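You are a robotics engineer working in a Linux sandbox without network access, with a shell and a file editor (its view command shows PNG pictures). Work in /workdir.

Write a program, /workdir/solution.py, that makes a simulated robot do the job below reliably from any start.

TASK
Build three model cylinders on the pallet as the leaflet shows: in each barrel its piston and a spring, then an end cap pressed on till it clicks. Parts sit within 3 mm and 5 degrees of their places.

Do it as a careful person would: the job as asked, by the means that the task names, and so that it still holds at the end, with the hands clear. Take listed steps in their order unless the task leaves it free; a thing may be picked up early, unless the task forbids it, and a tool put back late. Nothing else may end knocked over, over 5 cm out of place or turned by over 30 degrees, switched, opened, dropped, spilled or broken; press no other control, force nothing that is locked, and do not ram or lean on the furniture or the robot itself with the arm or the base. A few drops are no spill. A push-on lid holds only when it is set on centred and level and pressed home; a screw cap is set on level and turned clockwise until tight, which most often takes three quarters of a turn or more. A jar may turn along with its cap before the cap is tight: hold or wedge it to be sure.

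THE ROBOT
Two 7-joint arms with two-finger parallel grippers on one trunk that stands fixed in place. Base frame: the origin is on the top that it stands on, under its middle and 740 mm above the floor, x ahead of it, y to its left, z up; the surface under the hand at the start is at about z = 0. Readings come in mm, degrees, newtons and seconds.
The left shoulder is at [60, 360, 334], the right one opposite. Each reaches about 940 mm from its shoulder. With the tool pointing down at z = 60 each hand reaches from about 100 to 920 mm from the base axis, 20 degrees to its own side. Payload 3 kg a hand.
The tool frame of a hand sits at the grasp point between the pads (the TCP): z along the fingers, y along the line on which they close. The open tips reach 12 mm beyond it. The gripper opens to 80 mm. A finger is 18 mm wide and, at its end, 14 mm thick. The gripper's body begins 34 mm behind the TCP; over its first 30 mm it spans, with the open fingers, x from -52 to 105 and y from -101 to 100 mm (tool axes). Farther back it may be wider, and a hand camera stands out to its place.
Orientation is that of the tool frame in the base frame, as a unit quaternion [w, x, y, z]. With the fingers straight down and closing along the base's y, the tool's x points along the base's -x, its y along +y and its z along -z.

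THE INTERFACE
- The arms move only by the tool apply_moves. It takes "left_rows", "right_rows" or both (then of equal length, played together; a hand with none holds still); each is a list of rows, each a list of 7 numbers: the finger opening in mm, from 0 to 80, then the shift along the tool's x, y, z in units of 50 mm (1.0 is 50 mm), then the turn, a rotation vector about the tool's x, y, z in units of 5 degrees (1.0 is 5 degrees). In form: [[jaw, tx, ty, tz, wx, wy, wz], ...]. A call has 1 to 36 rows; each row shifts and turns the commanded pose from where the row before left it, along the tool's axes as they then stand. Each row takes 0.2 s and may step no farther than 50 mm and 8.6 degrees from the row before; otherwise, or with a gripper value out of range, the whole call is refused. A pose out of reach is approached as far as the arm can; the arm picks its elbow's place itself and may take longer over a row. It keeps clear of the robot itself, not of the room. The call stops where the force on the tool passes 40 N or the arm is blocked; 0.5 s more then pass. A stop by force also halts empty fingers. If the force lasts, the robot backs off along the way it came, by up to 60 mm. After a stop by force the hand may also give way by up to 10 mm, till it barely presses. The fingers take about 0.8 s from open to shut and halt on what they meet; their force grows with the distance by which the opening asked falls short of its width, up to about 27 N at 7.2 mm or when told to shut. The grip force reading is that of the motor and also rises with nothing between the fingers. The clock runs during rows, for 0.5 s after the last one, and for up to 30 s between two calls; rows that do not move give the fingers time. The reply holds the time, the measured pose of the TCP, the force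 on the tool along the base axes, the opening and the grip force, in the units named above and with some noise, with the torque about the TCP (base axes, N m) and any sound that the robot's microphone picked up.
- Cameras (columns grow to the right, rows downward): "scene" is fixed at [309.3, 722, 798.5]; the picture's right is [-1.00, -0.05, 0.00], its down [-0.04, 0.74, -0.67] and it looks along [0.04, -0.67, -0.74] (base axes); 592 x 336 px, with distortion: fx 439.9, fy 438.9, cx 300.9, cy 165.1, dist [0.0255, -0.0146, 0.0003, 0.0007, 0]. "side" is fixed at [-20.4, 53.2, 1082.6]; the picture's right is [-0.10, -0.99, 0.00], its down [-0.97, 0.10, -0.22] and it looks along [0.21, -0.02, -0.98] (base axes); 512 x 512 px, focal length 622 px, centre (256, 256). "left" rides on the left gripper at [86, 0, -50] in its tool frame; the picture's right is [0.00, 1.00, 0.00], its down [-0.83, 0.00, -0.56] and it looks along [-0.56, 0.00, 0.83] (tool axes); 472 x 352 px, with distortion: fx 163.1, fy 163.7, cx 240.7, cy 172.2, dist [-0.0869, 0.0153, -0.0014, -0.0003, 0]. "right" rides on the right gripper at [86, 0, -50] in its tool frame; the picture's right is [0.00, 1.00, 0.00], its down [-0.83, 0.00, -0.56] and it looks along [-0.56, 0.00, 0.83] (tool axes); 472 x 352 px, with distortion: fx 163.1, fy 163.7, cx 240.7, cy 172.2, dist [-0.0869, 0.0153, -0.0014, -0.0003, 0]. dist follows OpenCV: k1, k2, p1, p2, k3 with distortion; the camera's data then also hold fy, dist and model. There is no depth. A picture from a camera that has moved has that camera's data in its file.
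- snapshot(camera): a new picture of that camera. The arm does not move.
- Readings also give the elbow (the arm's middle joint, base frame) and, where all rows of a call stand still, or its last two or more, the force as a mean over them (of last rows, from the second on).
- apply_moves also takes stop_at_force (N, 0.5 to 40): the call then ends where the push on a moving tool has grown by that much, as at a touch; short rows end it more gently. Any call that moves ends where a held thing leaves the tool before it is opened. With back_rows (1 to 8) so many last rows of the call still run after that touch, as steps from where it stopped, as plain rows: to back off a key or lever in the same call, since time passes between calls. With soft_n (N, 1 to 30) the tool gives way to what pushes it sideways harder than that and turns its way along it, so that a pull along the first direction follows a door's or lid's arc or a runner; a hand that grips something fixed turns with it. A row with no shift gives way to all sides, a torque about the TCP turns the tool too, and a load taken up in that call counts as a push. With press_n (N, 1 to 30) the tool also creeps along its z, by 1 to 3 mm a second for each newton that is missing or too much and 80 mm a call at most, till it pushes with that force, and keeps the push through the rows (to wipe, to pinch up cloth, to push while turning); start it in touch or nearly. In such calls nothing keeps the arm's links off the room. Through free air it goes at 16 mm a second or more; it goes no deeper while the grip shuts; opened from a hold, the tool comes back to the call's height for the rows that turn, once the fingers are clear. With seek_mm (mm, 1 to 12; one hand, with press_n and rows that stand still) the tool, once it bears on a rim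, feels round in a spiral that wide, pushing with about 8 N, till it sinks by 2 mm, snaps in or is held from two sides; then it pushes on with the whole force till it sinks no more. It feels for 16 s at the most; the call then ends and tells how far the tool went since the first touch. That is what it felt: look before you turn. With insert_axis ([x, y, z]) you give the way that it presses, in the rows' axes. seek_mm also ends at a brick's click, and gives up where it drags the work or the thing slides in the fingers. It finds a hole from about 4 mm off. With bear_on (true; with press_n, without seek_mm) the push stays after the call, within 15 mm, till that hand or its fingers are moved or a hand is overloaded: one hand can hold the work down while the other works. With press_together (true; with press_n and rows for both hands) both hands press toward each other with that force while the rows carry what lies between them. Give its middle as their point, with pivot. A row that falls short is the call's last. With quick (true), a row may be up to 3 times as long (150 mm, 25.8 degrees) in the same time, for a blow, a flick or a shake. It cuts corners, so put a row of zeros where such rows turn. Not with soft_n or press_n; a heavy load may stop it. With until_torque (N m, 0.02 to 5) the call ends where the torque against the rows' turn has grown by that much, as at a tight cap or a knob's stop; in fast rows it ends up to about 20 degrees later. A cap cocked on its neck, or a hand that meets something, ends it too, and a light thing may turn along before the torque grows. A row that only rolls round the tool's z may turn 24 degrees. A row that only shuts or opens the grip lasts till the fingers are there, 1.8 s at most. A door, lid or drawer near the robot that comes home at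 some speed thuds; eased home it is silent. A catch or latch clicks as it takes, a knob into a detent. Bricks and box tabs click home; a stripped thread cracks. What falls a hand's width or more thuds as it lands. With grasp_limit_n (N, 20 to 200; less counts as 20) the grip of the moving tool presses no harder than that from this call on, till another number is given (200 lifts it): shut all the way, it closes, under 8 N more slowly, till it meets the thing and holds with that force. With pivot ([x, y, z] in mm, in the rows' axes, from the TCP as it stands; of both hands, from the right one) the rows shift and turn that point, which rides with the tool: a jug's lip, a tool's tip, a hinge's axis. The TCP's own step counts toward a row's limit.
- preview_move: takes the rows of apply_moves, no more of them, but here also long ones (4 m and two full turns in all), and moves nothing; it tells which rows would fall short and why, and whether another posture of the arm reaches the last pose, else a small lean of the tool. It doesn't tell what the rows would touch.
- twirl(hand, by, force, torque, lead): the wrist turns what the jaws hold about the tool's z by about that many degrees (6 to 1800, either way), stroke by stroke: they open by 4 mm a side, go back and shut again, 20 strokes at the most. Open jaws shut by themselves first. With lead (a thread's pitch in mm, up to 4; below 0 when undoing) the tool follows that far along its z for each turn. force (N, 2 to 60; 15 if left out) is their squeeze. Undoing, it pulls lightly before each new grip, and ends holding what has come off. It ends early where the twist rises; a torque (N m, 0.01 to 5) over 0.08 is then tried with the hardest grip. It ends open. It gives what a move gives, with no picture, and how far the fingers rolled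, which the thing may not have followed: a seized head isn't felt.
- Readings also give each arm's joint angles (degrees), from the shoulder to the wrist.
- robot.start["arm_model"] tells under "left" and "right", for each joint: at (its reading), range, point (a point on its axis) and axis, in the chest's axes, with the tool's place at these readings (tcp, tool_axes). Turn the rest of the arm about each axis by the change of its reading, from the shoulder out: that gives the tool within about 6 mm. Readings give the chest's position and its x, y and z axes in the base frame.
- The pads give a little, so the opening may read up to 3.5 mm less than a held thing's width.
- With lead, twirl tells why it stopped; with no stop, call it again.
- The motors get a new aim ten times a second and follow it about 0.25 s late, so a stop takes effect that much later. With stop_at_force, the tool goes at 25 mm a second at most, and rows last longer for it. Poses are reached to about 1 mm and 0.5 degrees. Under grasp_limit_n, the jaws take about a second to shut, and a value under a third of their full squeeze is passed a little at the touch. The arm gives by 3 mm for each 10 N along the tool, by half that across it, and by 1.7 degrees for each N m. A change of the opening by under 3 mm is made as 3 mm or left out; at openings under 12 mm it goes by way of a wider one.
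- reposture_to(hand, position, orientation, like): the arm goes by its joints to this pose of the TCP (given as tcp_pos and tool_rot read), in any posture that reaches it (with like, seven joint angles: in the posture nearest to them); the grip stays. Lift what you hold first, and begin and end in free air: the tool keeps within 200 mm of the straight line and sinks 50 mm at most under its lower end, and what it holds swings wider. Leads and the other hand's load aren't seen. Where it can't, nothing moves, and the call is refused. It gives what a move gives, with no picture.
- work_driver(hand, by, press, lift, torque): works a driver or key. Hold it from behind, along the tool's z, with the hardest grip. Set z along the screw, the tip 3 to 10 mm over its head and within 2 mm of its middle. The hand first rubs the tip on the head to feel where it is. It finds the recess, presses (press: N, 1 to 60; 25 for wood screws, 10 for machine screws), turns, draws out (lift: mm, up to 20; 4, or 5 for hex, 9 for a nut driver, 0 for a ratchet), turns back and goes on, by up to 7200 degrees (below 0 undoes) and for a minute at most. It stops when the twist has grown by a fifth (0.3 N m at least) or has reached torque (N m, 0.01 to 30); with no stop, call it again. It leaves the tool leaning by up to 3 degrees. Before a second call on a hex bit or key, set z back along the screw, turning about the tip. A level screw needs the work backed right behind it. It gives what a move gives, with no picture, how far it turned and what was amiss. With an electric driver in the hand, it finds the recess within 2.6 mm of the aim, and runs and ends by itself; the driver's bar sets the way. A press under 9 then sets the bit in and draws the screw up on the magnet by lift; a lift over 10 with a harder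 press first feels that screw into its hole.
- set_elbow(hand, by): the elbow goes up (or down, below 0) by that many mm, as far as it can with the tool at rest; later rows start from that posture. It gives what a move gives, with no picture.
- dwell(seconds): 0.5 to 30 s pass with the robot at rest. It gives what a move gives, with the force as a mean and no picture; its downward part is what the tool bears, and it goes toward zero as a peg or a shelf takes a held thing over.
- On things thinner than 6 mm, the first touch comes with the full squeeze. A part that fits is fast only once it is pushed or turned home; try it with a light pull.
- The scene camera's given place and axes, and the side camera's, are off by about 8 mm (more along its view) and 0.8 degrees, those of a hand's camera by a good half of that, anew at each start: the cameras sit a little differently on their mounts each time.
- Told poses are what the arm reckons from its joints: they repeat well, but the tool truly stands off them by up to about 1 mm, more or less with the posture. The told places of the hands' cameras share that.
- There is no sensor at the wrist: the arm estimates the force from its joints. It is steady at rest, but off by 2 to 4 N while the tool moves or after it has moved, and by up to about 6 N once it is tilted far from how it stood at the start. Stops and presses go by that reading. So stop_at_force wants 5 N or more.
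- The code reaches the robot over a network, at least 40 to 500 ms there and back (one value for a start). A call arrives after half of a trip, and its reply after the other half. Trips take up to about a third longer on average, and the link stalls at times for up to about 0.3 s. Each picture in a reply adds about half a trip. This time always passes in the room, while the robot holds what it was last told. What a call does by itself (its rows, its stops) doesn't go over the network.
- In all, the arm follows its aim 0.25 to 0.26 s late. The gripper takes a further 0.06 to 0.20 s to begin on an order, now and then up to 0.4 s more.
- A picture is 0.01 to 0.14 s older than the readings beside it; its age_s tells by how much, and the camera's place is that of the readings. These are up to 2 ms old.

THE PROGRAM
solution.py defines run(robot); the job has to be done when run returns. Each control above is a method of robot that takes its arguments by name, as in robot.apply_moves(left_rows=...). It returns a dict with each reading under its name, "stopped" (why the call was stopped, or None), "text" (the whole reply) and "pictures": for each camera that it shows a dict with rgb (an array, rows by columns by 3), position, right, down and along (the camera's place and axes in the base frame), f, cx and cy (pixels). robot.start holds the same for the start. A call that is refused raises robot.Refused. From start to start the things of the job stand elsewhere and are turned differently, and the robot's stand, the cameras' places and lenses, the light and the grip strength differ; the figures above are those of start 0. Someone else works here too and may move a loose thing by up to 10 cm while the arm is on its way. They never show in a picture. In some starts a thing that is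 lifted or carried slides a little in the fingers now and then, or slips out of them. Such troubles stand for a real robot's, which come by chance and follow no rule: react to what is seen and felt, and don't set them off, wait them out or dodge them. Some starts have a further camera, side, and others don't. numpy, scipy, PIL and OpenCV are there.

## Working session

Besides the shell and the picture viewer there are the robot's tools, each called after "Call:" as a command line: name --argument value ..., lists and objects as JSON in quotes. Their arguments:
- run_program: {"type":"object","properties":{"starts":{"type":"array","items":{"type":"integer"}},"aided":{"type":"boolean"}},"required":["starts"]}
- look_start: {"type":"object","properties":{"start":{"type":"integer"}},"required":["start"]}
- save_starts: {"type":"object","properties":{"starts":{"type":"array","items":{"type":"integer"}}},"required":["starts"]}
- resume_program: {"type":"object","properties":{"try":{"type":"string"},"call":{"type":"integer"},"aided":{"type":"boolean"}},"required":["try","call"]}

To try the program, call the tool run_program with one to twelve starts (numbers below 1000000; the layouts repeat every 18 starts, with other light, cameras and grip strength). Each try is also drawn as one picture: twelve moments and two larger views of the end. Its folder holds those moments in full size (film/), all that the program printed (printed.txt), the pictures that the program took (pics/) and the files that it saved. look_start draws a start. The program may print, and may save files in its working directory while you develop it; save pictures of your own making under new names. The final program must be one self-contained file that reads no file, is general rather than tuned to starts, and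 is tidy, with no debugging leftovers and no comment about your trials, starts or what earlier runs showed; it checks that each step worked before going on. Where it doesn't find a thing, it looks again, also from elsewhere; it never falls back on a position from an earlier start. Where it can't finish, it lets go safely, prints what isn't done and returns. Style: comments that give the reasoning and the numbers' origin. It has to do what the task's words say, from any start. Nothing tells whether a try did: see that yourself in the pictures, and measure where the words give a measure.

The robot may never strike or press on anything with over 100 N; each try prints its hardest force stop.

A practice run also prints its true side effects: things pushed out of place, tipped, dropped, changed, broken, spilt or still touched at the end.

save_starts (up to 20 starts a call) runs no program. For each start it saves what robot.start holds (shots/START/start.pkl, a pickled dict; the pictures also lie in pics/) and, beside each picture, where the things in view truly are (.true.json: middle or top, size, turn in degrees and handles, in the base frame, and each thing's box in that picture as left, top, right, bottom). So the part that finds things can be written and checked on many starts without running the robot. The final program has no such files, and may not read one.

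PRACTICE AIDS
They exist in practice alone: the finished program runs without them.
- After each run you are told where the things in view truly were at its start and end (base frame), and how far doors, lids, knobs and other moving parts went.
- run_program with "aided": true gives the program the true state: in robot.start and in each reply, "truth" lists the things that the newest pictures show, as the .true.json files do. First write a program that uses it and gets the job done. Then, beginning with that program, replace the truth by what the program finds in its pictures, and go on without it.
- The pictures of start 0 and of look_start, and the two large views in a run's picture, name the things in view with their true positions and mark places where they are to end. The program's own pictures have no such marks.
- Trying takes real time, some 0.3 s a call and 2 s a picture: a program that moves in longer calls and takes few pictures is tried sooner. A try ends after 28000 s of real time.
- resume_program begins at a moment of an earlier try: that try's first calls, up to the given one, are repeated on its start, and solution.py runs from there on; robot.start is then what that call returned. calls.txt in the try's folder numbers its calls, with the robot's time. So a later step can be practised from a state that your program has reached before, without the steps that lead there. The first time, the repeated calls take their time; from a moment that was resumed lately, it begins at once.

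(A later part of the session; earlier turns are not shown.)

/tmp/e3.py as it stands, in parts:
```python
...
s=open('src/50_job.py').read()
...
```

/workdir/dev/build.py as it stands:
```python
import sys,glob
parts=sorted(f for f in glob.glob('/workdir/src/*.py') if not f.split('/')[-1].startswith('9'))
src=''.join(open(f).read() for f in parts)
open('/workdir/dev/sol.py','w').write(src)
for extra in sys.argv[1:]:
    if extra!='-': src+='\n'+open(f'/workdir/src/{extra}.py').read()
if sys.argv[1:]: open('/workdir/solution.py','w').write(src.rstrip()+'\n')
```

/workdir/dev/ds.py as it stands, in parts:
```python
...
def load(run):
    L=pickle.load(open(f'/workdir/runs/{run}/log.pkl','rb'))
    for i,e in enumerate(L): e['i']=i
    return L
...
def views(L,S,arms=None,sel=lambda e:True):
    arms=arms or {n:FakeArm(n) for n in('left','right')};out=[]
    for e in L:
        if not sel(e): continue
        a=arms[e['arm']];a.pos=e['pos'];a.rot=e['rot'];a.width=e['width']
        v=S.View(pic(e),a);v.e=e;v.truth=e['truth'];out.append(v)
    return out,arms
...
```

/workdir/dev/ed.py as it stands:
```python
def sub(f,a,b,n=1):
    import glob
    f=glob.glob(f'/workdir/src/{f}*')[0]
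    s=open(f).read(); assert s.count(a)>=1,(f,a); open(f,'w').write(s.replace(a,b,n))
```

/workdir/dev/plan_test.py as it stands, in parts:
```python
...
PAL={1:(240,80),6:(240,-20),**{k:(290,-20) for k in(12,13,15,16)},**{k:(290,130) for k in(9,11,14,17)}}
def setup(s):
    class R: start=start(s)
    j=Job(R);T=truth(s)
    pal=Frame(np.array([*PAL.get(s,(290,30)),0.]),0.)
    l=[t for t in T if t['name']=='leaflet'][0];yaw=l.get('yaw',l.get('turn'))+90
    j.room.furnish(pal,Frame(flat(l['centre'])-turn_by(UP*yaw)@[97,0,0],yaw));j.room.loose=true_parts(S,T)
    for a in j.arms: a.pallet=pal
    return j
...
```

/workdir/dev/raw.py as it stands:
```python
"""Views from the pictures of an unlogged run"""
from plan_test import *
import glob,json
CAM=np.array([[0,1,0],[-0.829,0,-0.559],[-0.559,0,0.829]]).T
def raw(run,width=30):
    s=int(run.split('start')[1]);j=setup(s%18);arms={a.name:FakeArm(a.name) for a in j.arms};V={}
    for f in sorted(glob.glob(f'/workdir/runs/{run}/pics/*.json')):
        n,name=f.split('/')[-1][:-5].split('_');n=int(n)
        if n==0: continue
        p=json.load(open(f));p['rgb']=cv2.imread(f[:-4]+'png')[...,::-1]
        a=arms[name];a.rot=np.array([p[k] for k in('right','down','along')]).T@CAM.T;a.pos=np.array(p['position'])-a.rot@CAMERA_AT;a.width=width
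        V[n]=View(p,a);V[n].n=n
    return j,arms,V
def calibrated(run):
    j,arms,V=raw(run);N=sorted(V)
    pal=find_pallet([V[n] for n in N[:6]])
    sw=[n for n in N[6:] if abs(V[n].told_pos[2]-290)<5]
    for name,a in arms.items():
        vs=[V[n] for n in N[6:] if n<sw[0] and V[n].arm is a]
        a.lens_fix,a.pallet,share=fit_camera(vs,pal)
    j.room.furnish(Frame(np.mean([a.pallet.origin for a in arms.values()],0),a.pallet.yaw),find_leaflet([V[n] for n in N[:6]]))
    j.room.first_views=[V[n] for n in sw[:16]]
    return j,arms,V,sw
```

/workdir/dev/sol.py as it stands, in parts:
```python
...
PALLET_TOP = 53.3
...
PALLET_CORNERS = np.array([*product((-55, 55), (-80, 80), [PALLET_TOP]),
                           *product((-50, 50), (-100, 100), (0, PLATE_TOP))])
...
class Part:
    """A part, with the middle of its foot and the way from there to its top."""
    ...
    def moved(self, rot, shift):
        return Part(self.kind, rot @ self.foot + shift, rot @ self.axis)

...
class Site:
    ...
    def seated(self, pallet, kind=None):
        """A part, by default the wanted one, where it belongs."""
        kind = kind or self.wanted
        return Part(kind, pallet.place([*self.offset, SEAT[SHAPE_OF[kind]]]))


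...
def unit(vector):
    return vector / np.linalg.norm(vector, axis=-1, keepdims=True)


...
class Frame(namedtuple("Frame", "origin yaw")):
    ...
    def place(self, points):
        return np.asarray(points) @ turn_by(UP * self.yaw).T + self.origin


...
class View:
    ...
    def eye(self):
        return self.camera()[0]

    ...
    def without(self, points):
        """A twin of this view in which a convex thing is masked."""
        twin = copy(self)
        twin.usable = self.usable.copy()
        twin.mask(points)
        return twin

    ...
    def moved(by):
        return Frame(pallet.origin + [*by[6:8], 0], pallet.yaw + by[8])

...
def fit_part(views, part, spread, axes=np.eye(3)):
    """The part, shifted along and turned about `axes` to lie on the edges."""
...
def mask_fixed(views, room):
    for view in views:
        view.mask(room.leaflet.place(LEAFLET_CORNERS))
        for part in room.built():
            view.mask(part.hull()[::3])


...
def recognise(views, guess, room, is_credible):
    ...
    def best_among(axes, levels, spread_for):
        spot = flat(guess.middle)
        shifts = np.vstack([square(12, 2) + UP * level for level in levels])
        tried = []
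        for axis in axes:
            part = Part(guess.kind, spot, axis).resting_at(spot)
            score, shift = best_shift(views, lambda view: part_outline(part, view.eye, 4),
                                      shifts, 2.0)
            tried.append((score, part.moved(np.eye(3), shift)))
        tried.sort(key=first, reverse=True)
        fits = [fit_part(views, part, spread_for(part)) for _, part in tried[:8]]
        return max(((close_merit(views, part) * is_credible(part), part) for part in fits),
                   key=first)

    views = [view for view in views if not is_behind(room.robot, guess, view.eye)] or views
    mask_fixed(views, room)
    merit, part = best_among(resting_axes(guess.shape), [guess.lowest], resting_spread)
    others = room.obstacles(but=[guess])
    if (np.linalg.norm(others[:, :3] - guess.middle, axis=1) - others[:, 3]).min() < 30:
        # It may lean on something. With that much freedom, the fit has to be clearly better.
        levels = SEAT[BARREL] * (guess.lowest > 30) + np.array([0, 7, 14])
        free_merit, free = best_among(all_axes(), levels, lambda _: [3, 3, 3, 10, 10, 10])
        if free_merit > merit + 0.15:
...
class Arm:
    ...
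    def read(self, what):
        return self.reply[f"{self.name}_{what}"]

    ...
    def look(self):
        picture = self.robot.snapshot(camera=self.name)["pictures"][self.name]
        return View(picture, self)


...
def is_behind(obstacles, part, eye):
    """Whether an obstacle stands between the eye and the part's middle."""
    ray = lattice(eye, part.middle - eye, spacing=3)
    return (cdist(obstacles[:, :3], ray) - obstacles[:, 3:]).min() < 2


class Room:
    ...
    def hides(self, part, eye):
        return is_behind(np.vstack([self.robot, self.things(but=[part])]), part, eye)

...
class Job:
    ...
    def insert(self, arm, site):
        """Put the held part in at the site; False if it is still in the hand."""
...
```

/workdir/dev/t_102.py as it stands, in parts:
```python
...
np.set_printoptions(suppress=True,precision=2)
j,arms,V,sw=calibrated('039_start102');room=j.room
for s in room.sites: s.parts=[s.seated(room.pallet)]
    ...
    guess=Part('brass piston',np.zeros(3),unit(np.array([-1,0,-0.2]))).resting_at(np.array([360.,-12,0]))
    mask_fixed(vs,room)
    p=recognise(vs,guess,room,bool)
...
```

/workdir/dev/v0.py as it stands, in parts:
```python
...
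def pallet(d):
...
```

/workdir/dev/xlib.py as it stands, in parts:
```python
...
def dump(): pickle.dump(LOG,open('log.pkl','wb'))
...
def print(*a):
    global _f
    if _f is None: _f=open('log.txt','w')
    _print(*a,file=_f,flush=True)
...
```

View /workdir/view/a.png

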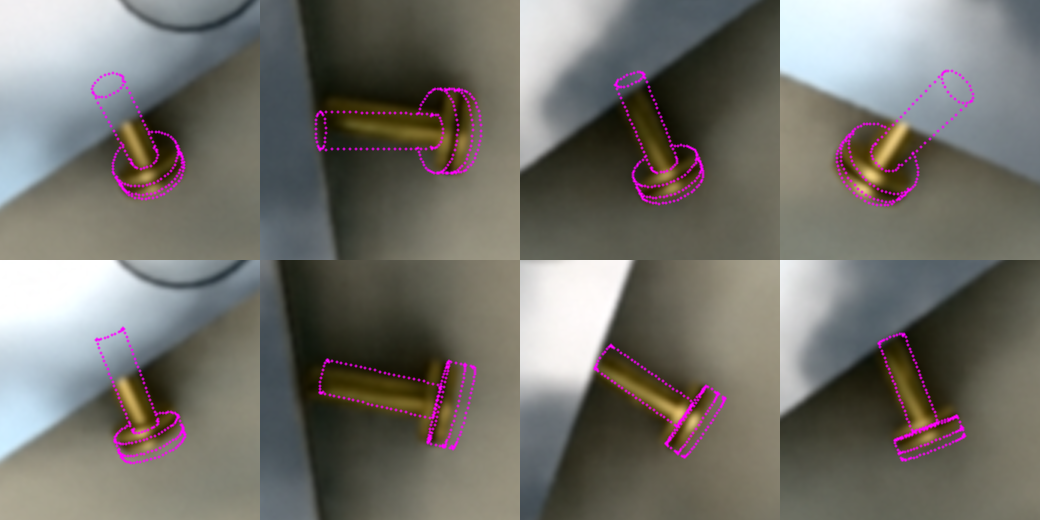

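```bash
cd /workdir && cp dev/sol.py dev/sol_old.py && cat > /tmp/e4.py <<'EOF'
import sys,re
sys.path.insert(0,'dev')
from ed import sub
sub('20','''class Scan:
''','''def past_pallet(view, part, room):
    """The view without the pallet's top, if that may hide some of the part."""
    if part.highest > PALLET_TOP:
        return view
    # A fortieth more takes in the blur of its edges, which would draw the part's outline.
    return view.without(room.pallet.place(PALLET_CORNERS[:4] * [1.025, 1.025, 1]))


class Scan:
''')
sub('20','''    mask_fixed(views, room)
    merit, part = best_among''','''    views = [past_pallet(view, guess, room) for view in views]
    mask_fixed(views, room)
    merit, part = best_among''')
sub('50','''        view = arm.look()
        # From less than 26''','''        view = past_pallet(arm.look(), part, self.room)
        # From less than 26''')
sub('50','''# A part takes 2 steps, or 4 if it has to be set down between, and 4 more for
# each fall.
STEPS_PER_PART = 24''','''# A part takes 2 steps, or 4 if it has to be set down between. Each fall adds
# 4, or up to 20 where the part is hard to get at; this allows three such.
STEPS_PER_PART = 64''')
EOF
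python3 /tmp/e4.py && python3 dev/build.py && sed -i 's/^    mask_fixed(vs,room)$/    vs=[past_pallet(v,guess,room) for v in vs];mask_fixed(vs,room)/' dev/t_102.py && python3 dev/t_102.py | grep -v "^  *\(7\|14\) "; cat dev/t_sp8.py | head -40
```

```text
394 free (array([336.59,   3.57,  22.33]), array([ 0.93, -0.32, -0.2 ]), np.float64(8.6), np.float64(0.85))
     0 [385.31 -17.56  12.81] [-0.97  0.14 -0.22] -1.7 0.7
480 free (array([331.86, -15.04,  13.64]), array([ 0.97, -0.1 , -0.2 ]), np.float64(0.0), np.float64(0.72))
     0 [385.1  -16.62  13.12] [-0.99  0.01 -0.16] -0.3 0.64
581 free (array([333.43,  -6.25,  29.93]), array([ 0.95, -0.09, -0.31]), np.float64(11.5), np.float64(0.9))
     0 [385.74 -16.84  11.84] [-0.98  0.01 -0.2 ] -2.0 0.67
669 free (array([336.43,  -2.49,  13.64]), array([ 0.96, -0.22, -0.2 ]), np.float64(-0.0), np.float64(0.75))
     0 [385.12 -17.67  12.52] [-0.97  0.15 -0.21] -1.6 0.69
756 free (array([334.29,  -5.7 ,  24.91]), array([ 0.96, -0.09, -0.25]), np.float64(8.9), np.float64(0.88))
     0 [385.56 -16.61  12.41] [-0.98  0.01 -0.21] -1.6 0.66
840 free (array([384.79, -17.56,  13.61]), array([-0.97,  0.16, -0.2 ]), np.float64(-0.0), np.float64(0.71))
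     0 [385.06 -17.55  13.55] [-0.96  0.15 -0.22] -1.1 0.69
971 free (array([334.77,  -5.43,  13.64]), array([ 0.98, -0.08, -0.2 ]), np.float64(0.0), np.float64(0.77))
     0 [385.28 -16.73  12.39] [-0.98  0.01 -0.18] -1.1 0.65
from plan_test import *
D=pickle.load(open('spr3.pkl','rb'));J={}
for r,idx in (('019_start21',range(110,115)),):
    L=load(r); es=[L[i] for i in idx]
    D.append((r,idx[0],np.array([t['centre'] for t in es[0]['truth'] if 'spring' in t['name'] and t['tilt']==90][0],float),90,es))
import re
res=Counter()
for run,i,c,tilt,es in D[int(sys.argv[1])::2]:
    s=int(re.findall(r'start(\d+)',run)[0])%18
    if s not in J: J[s]=setup(s);J[s].room.loose=[]
    V=[]
    for e in es:
        (v,),arms=views([e],S); v.arm.lens_fix=e['fix'];V.append(v)
    g=Part('spring',flat(c)+[2,-2,0]);p=recognise(V,g,J[s].room,bool)
    ok=p is not None and p.lying==(tilt==90) and np.linalg.norm(p.middle-c)<3;res[tilt,ok]+=1
    if not ok: print(run,i,tilt,c,p and (p.middle,p.axis))
print(res)
```

```bash
cd /workdir && grep -h "STEP examine" runs/02[0-7]_*/log.txt runs/03*/log.txt | head -3 | cut -c1-220; grep -h "STEP examine" runs/02[0-7]_*/log.txt runs/03*/log.txt | wc -l; sed -n 1,30p dev/plan_test.py | cut -c1-200
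```

```text
[146] STEP examine silver barrel [248.9  65.7  71.3] [-1.  0.  0.] views 36 7 -> [251.5  77.7  62.9] [-1.  0.  0.] 0.55 err [-32.5 400.7  46.9] tilt 0
[178] STEP examine red barrel [440.  224.1  16. ] [0. 0. 1.] views 46 5 -> [440.8 225.5  16. ] [-0. -0.  1.] 1.49 err [ 0.8  0.5 -0. ] tilt 0
[217] STEP examine red barrel [506.7 293.1  16. ] [0. 0. 1.] views 54 6 -> [507.6 292.8  16. ] [-0. -0.  1.] 1.46 err [-0.4 -0.2  0. ] tilt 0
324
import sys,time;sys.path.insert(0,'/workdir/dev')
from ds import *
from sol import *
import sol as S
PAL={1:(240,80),6:(240,-20),**{k:(290,-20) for k in(12,13,15,16)},**{k:(290,130) for k in(9,11,14,17)}}
def setup(s):
    class R: start=start(s)
    j=Job(R);T=truth(s)
    pal=Frame(np.array([*PAL.get(s,(290,30)),0.]),0.)
    l=[t for t in T if t['name']=='leaflet'][0];yaw=l.get('yaw',l.get('turn'))+90
    j.room.furnish(pal,Frame(flat(l['centre'])-turn_by(UP*yaw)@[97,0,0],yaw));j.room.loose=true_parts(S,T)
    for a in j.arms: a.pallet=pal
    return j
if __name__=='__main__':
  for s in map(int,sys.argv[1:]):
    j=setup(s);t=time.time();out=[]
    if s==0:
        for a in j.arms:
            for nm,P,h in(('ov',OVERVIEW,360),('sw',SWEEP,290),('sw',SWEEP,240),('sw2',SECOND_SWEEP,290),('sw2',SECOND_SWEEP,240)):
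                print(a.name,nm,h,[(round(j.room.strain(a,p),1),round(clearance(p,80,j.room.obstacles()))) for p in sweep_poses(a,P,h)])
    for layer in range(4):
        for site in j.room.sites:
            for k,gs in enumerate(j.planner.grasp_groups(site)):
                if gs: break
            if not gs: out.append('NONE '+site.wanted)
            else:
                g=gs[0];j.room.loose.remove(g.part)
                out.append(f"{''.join(b.name[0] for b in j.planner.builders(site))}:{g.arm.name[0]}{g.pose.yaw:.0f}"+(f'/{g.pose.pitch}' if g.pose.pitch else '')+(f'RELAY{g.part.foot[:2]}' if k>4 else
            site.parts.append(site.seated(j.room.pallet))
    print(s,' '.join(out),round(time.time()-t,1))
```

```bash
cd /workdir && cat > dev/t_near.py <<'EOF'
"""logged close looks at fallen parts near the pallet"""
from plan_test import *
import glob,re
NAMES={'red cylinder barrel':'red barrel','black cylinder barrel':'black barrel','silver cylinder barrel':'silver barrel','brass rod piston':'brass piston','nylon rod piston':'nylon piston','return spring':'spring','cylinder end cap':'cap'}
def vec(s): return np.array([float(x) for x in s.split()])
out=[]
for f in sorted(glob.glob('/workdir/runs/019_*/log.txt')+glob.glob('/workdir/runs/02*/log.txt')+glob.glob('/workdir/runs/03*/log.txt')):
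    run=f.split('/')[-2];s=int(run.split('start')[1])%18;pal=np.array(PAL.get(s,(290,30)));L=None
    for m in re.finditer(r'STEP examine ([a-z ]+) \[([^\]]*)\] \[([^\]]*)\] views (\d+) (\d+)',open(f).read()):
        mid,axis,i,n=vec(m[2]),unit(vec(m[3])),int(m[4]),int(m[5])
        if np.maximum(np.abs(mid[:2]-pal)-[55,80],0).max()>70 or mid[2]>42: continue
        L=L or load(run);es=[e for e in L[i:i+n] if e['tag']=='examine']
        T=[t for e in es for t in e['truth'] or [] if NAMES.get(t['name'])==m[1] and np.linalg.norm(t['centre']-mid)<25]
        if len(es)>=3 and T: out.append((run,s,m[1],mid,axis,es,T[0]))
pickle.dump(out,open('/workdir/dev/near.pkl','wb'))
print(len(out),Counter((o[2].split()[-1],o[6]['tilt']) for o in out))
EOF
cd dev && python3 t_near.py
```

```text
64 Counter({('cap', 0): 27, ('spring', 0): 12, ('barrel', 0): 10, ('piston', 102): 9, ('piston', 0): 5, ('cap', 90): 1})
```

```bash
cd /workdir && cat > /tmp/e5.py <<'EOF'
import sys,re
sys.path.insert(0,'dev')
from ed import sub
sub('20','''    views = [past_pallet(view, guess, room) for view in views]
    mask_fixed(views, room)
''','''    mask_fixed(views, room)
''')
EOF
python3 /tmp/e5.py && python3 dev/build.py && cat > dev/t_near2.py <<'EOF'
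from plan_test import *
import raw,inspect,sol
src=inspect.getsource(recognise)
def variant(*subs):
    s=src
    for a,b in subs:
        assert a in s,a
        s=s.replace(a,b)
    g=dict(vars(sol));exec(s,g);return g['recognise']
drop=("if not is_behind(room.robot, guess, view.eye)","if not room.hides(guess, view.eye)")
fitm=("fit_part(views, part, spread_for(part))","fit_part([past_pallet(v, part, room) for v in views], part, spread_for(part))")
VAR={'old':variant(),'drop':variant(drop),'fit':variant(fitm),'both':variant(drop,fitm)}
cases=[]
if sys.argv[1]=='0':
    j,arms,V,sw=raw.calibrated('039_start102');j.room.loose=[]
    for s in j.room.sites: s.parts=[s.seated(j.room.pallet)]
    true=Part('brass piston',np.array([385.2,-17.4,13.3]),unit(np.array([-0.97,0.15,-0.2])))
    for a,b in [(394,409),(480,498),(581,599),(669,687),(756,775),(840,855),(971,989)]:
        cases.append((f'102 {a}',j.room,[V[n] for n in sorted(V) if a<=n<=b],true.moved(np.eye(3),[2,-2,0]),true.middle,102))
J={}
for run,s,kind,mid,axis,es,t in pickle.load(open('near.pkl','rb')):
    if (t['tilt']!=0)!=(sys.argv[1]=='0'): continue
    if s not in J: J[s]=setup(s);J[s].room.loose=[]
    W=[]
    for e in es:
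        (v,),arms=views([e],S);v.arm.lens_fix=e['fix'];W.append(v)
    g=Part(kind,mid,axis);g.foot=mid-axis*g.height/2
    cases.append((f'{run} {es[0]["i"]} {kind}',J[s].room,W,g,np.array(t['centre'],float),t['tilt']))
for name,room,W,g,c,tilt in cases[::1 if sys.argv[1]=='0' else 2]:
    row=[];bad=False
    for k,f in VAR.items():
        p=f(W,g,room,bool)
        e=p and (np.linalg.norm((p.middle-c)[:2]),abs(np.degrees(np.arccos(np.clip(p.axis[2],-1,1)))-tilt))
        row.append(f'{k} '+('none' if not p else '%.1f/%.0f'%e));bad|=not p or e[0]>2 or e[1]>5
    if bad or tilt: print(name,len(W),' | '.join(row),flush=True)
print('done',len(cases))
EOF
cd dev && (OMP_NUM_THREADS=1 timeout 570 python3 t_near2.py 0 > c1.txt & OMP_NUM_THREADS=1 timeout 570 python3 t_near2.py 1 > c2.txt; wait); cat c1.txt c2.txt
```

```text
102 394 6 old 5.8/46 | drop 4.5/32 | fit 5.2/43 | both 5.6/1
102 480 7 old 1.6/1 | drop 1.6/1 | fit 1.6/1 | both 1.6/1
102 581 7 old 5.7/1 | drop 2.1/1 | fit 5.7/1 | both 1.5/1
102 669 7 old 2.8/1 | drop 2.9/1 | fit 5.7/36 | both 2.9/1
102 756 7 old 6.0/1 | drop 2.1/1 | fit 6.0/1 | both 1.4/1
102 840 6 old 5.5/1 | drop 5.6/1 | fit 5.4/1 | both 5.5/1
102 971 7 old 6.3/1 | drop 2.7/1 | fit 6.3/1 | both 2.0/1
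023_start43 86 brass piston 7 old 1.1/1 | drop 1.1/1 | fit 1.1/1 | both 1.1/1
023_start43 200 cap 7 old 1.6/0 | drop 1.6/0 | fit 1.6/0 | both 1.6/0
023_start45 419 brass piston 7 old 1.2/1 | drop 1.2/1 | fit 1.2/1 | both 1.2/1
023_start47 79 nylon piston 6 old 0.6/1 | drop 0.6/1 | fit 0.6/1 | both 0.6/1
023_start47 101 nylon piston 6 old 0.5/1 | drop 0.5/1 | fit 0.5/1 | both 0.5/1
023_start47 123 nylon piston 6 old 0.7/1 | drop 0.7/1 | fit 0.7/1 | both 0.7/1
023_start47 148 nylon piston 6 old 0.5/1 | drop 0.5/1 | fit 0.5/1 | both 0.5/1
023_start47 195 nylon piston 7 old 0.5/1 | drop 0.5/1 | fit 0.5/1 | both 0.5/1
023_start47 234 nylon piston 7 old 0.5/1 | drop 0.5/1 | fit 0.5/1 | both 0.5/1
023_start47 267 nylon piston 7 old 0.5/1 | drop 0.5/1 | fit 0.5/1 | both 0.5/1
done 17
done 54
```

```bash
cd /workdir && cmp solution.py dev/final_candidate_3.py && echo same && wc -l src/*.py && cat src/40_room.py
```

```text
same
   255 src/00_head.py
   745 src/20_vision.py
   237 src/30_arm.py
   246 src/40_room.py
   306 src/45_pilot.py
   487 src/50_job.py
    94 src/90_log.py
    26 src/93_exp.py
    38 src/94_drop.py
    16 src/95_slip.py
    47 src/96_post.py
  2497 total

# --------------------------------------------------------------------------
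# Keeping clear of things
# --------------------------------------------------------------------------

CLEAR = 4.0         # least room between the hand and anything else
TIGHT = 1.5         # or this, where nothing else will do: the balls have 1 mm to spare
ROOMY = 15.0        # more room than this is no better
POST_RADIUS = 48.5  # of the base of the post between the arms
FOOT_RADIUS = 71.0  # of the round front of an arm's foot


def hand_boxes(jaw):
    """Boxes (low corner, high corner) in the tool frame that hold the hand.

    The documented span, x -52 to 105 and y +-101, is filled only by a narrow
    plug and the camera; the body between them is 66 mm thick, and 50 mm at
    its ends. The fingers bend outward above their pads.
    """
    half = jaw / 2
    boxes = [((-33, -69, -130), (33, 69, -34)),         # body
             ((-25, -102, -130), (25, 102, -34)),
             ((-52, -18, -130), (0, 18, -45)),          # plug
             ((0, -22, -110), (114, 22, -66)),          # camera, on its stalk
             ((76, -22, -110), (107, 22, -56)),
             ((86, -22, -110), (100, 22, -49)),
             ((-50, -50, -260), (50, 50, -100))]        # wrist
    for inner, outer, width, back, front in ((half, half + 14, 9, -7, 12),
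                                             (half, half + 27, 11, -34, -7)):
        boxes += [((-width, inner, back), (width, outer, front)),
                  ((-width, -outer, back), (width, -inner, front))]
    return np.array(boxes, float)


SEEN_BOXES = [0, 1, 7, 8, 9, 10]    # those that the hand's camera sees


def hand_depth(pitch):
    """How far the hand's lowest corner is under the TCP."""
    down = np.array([-np.sin(np.radians(pitch)), 0, np.cos(np.radians(pitch))])
    return (hand_boxes(0) * down).max(1).sum(1).max()


def balls(points, radius):
    return np.c_[points, np.full(len(points), float(radius))]


def lattice(corner, *sides, spacing):
    """Points that fill the parallelogram or box spanned by `sides`."""
    shares = [np.linspace(0, 1, int(np.linalg.norm(side) / spacing) + 2)
              for side in sides]
    return np.array(corner) + np.array(list(product(*shares))) @ np.array(sides)


def pallet_balls(pallet):
    """The block's top, and the flat plate, 100 x 200 mm, that it is bolted to."""
    x, y = PALLET_HALF - 3
    top = lattice((-x, -y, PALLET_TOP - 3), (2 * x, 0, 0), (0, 2 * y, 0), spacing=7)
    plate = lattice((-48, -98, PLATE_TOP - 4), (96, 0, 0), (0, 196, 0), spacing=7)
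    return balls(pallet.place(np.vstack([top, plate])), 4)


def leaflet_balls(leaflet):
    """Its two slopes, with 4 mm to spare for the doubt about where it stands."""
    width = np.array([0, 2 * LEAFLET_HALF, 0])
    inset = np.array([5, -LEAFLET_HALF, 0])
    front = lattice(inset, width, LEAFLET_RIDGE, spacing=12)
    rear = lattice(LEAFLET_REAR - width / 2, width, LEAFLET_RIDGE - LEAFLET_REAR,
                   spacing=12)
    return balls(leaflet.place(np.vstack([front, rear])), 9)


def partition_balls():
    """A partition stands behind the table, 750 mm ahead or a little more."""
    return balls(lattice((765, -700, 0), (0, 1400, 0), (0, 0, 520), spacing=40), 30)


def cylinder_balls(middle, radius, bottom, top, size):
    """Balls of the given size that line the side of an upright cylinder."""
    turns = np.linspace(0, 2 * np.pi, int(7 * radius / size), endpoint=False)
    ring = flat(middle) + (radius - size) * np.c_[np.cos(turns), np.sin(turns), 0 * turns]
    levels = lattice((bottom + size) * UP, (top - bottom - 2 * size) * UP, spacing=size)
    return balls((levels[:, None] + ring).reshape(-1, 3), size)


def robot_balls(arms):
    """The post, with its base and its bracket, and the arms' feet with their flanges."""
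    found = [cylinder_balls((0, 0), POST_RADIUS, -6, 62, 6),
             cylinder_balls((0, 0), 35, 50, 96, 10),
             balls(lattice((-110, -23, 90), (177, 0, 0), (0, 46, 0), (0, 0, 12), spacing=7), 4),
             balls(lattice((0, 0, 120), 280 * UP, spacing=15), 30)]
    for arm in arms:
        foot = flat(arm.shoulder)
        found += [cylinder_balls(foot, FOOT_RADIUS, -8, 34, 8),
                  balls(lattice(foot + 100 * UP, 300 * UP, spacing=25), 84)]
        found += [balls(lattice(foot + (-4, side * 80, 6), (-140, side * -22, 0), spacing=10), 14)
                  for side in (-1, 1)]
    return np.vstack(found)


def berth_balls(arms):
    """What the robot's own check keeps the hand out of, less our own margin.

    It keeps 10 mm from cylinders that begin 30 mm over the table, so the tips
    of a pitched hand may reach in under them.
    """
    size = 10 - CLEAR
    found = [cylinder_balls((0, 0), 45.5 + size, 30 - size, 50 + size, size)]
    for arm in arms:
        found += [cylinder_balls(arm.shoulder, 94 + size, 30 - size, 36 + size, size),
                  cylinder_balls(arm.shoulder, 92 + size, 30, 170, 20),
                  balls(flat(arm.shoulder) + [(-45, 0, 60), (-90, 0, 60)], 92)]
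    return np.vstack(found)


def clearance(pose, jaw, obstacles, held=None):
    """The room between the hand, with what it holds, and the obstacles (balls).

    The table is allowed as near as 2 mm, which grasps of low parts need.
    """
    if pose.pos[2] - hand_depth(pose.pitch) < 2:
        return 0.0
    boxes = hand_boxes(jaw)
    if held is not None:
        hull = held.hull()
        boxes = np.vstack([boxes, [[hull.min(0), hull.max(0)]]])
    middle, half = boxes.mean(1), (boxes[:, 1] - boxes[:, 0]) / 2
    local = (obstacles[:, :3] - pose.pos) @ pose.rot
    spare = obstacles[:, 3:] + ROOMY
    near = ((local > boxes[:, 0].min(0) - spare)
            & (local < boxes[:, 1].max(0) + spare)).all(1)
    gaps = np.maximum(np.abs(local[near, None] - middle) - half, 0)
    gaps = np.linalg.norm(gaps, axis=2) - obstacles[near, 3:]
    return gaps.min(initial=ROOMY)


def is_behind(obstacles, part, eye):
    """Whether an obstacle stands between the eye and the part's middle."""
    ray = lattice(eye, part.middle - eye, spacing=3)
    return (cdist(obstacles[:, :3], ray) - obstacles[:, 3:]).min() < 2


class Room:
    """What stands on the table, and how an arm gets past it."""

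    def __init__(self, arms):
        self.robot, self.berths = robot_balls(arms), berth_balls(arms)
        self.feet = np.array([flat(arm.shoulder) for arm in arms])
        self.pallet = self.leaflet = None
        self.fixtures = np.zeros((0, 4))
        self.first_views = []       # of the table before the work began
        self.loose = []
        self.sites = [Site(*entry) for entry in PLAN]

    def furnish(self, pallet, leaflet):
        self.pallet, self.leaflet = pallet, leaflet
        self.fixtures = np.vstack([pallet_balls(pallet), leaflet_balls(leaflet),
                                   partition_balls()])

    def built(self):
        return [part for site in self.sites for part in site.parts]

    def missing(self):
        """The kinds of the kit that are neither built in nor known to be loose."""
        return KIT - Counter(part.kind for part in self.loose + self.built())

    def is_table(self, point):
        """Whether the place under the point is free of the fixtures and the robot."""
        gaps = np.linalg.norm(self.fixtures[:, :3] - flat(point) - 8 * UP, axis=1)
        # The feet run on to the rear, and their flanges stand out by 20 mm.
        from_feet = np.maximum(flat(point) - self.feet, [0, -np.inf, 0])
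        return ((gaps - self.fixtures[:, 3]).min() > 3
                and np.linalg.norm(from_feet, axis=1).min() > FOOT_RADIUS + 24
                and np.linalg.norm(flat(point)) > POST_RADIUS + 3)

    def things(self, but=()):
        hulls = [balls(part.hull(), 1.5) for part in self.loose + self.built()
                 if part not in but]
        return np.vstack([self.fixtures, *hulls])

    def obstacles(self, but=()):
        return np.vstack([self.robot, self.berths, self.things(but)])

    def hides(self, part, eye):
        return is_behind(np.vstack([self.robot, self.things(but=[part])]), part, eye)

    def strain(self, arm, pose):
        """The arm's strain at the pose; infinite if its wrist would hit something."""
        found = arm.posture(pose)
        if found is None:
            return np.inf
        angles, points = found
        elbow, wrist, flange = points[3], points[5], points[6]
        # The links near the wrist are up to 130 mm thick.
        for point in (wrist, (wrist + flange) / 2, wrist + (elbow - wrist) / 3):
            gaps = np.linalg.norm(self.fixtures[:, :3] - point, axis=1)
            if min(point[2], gaps.min(initial=np.inf)) < 85:
                return np.inf
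        return arm.strain(angles)

    def is_free(self, arm, path):
        """Whether the hand has room all along. It may start with less, if
        that doesn't shrink on the first leg."""
        obstacles = self.obstacles()
        at_start = clearance(path[0], arm.jaw, obstacles, arm.held)
        return all(clearance(pose, arm.jaw, obstacles, arm.held) >= least
                   for leg, least in ((path[:2], min(CLEAR, max(at_start - 1, 0.5))),
                                      (path[1:], CLEAR))
                   for pose in subdivided(leg, 15, 8))

    def routes(self, arm, goal):
        """Free paths to the goal: straight, or up, round the shoulder and down.

        Going round the shoulder keeps the joints between their values at the
        two ends. The lowest height carries a piston 10 mm over the cylinders,
        the highest over the leaflet. An end that lies between the robot's
        feet is left or entered from the front.
        """
        if np.isinf(self.strain(arm, goal)):
            return
        start = arm.pose
        near = np.linalg.norm(start.pos - goal.pos) < 130 and abs(start.yaw - goal.yaw) < 30
        if near and min(start.pos[2], goal.pos[2]) > 55 and self.is_free(arm, [start, goal]):
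            yield [goal]
        for height, fronts in product((150, 200, 260, 330), ((0, 0), (110, 0), (0, 110))):
            up, down = (self.risen(pose, height) for pose in (start, goal))
            out, back = (pose.shifted([front, 0, 0]) for pose, front in zip((up, down), fronts))
            arc = []
            for share in np.linspace(0, 1, 5):
                pose = out.toward(back, share)
                radius, azimuth = (
                    measure(out.pos) * (1 - share) + measure(back.pos) * share
                    for measure in (arm.radius, arm.azimuth))
                pos = flat(arm.shoulder) + turn_by(UP * azimuth) @ [radius, 0, pose.pos[2]]
                arc.append(pose._replace(pos=pos))
            path = [up, *arc, down, goal]
            if (self.is_free(arm, [start, *path])
                    and max(self.strain(arm, pose) for pose in arc[1:]) < 1.2):
                yield path

    @staticmethod
    def risen(pose, height):
        """The pose, drawn back along the fingers to at least that height."""
        rise = max(0.0, height - pose.pos[2])
        back = min(rise / np.cos(np.radians(pose.pitch)), 80)
        return pose.backed(back).at_height(pose.pos[2] + rise)
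```

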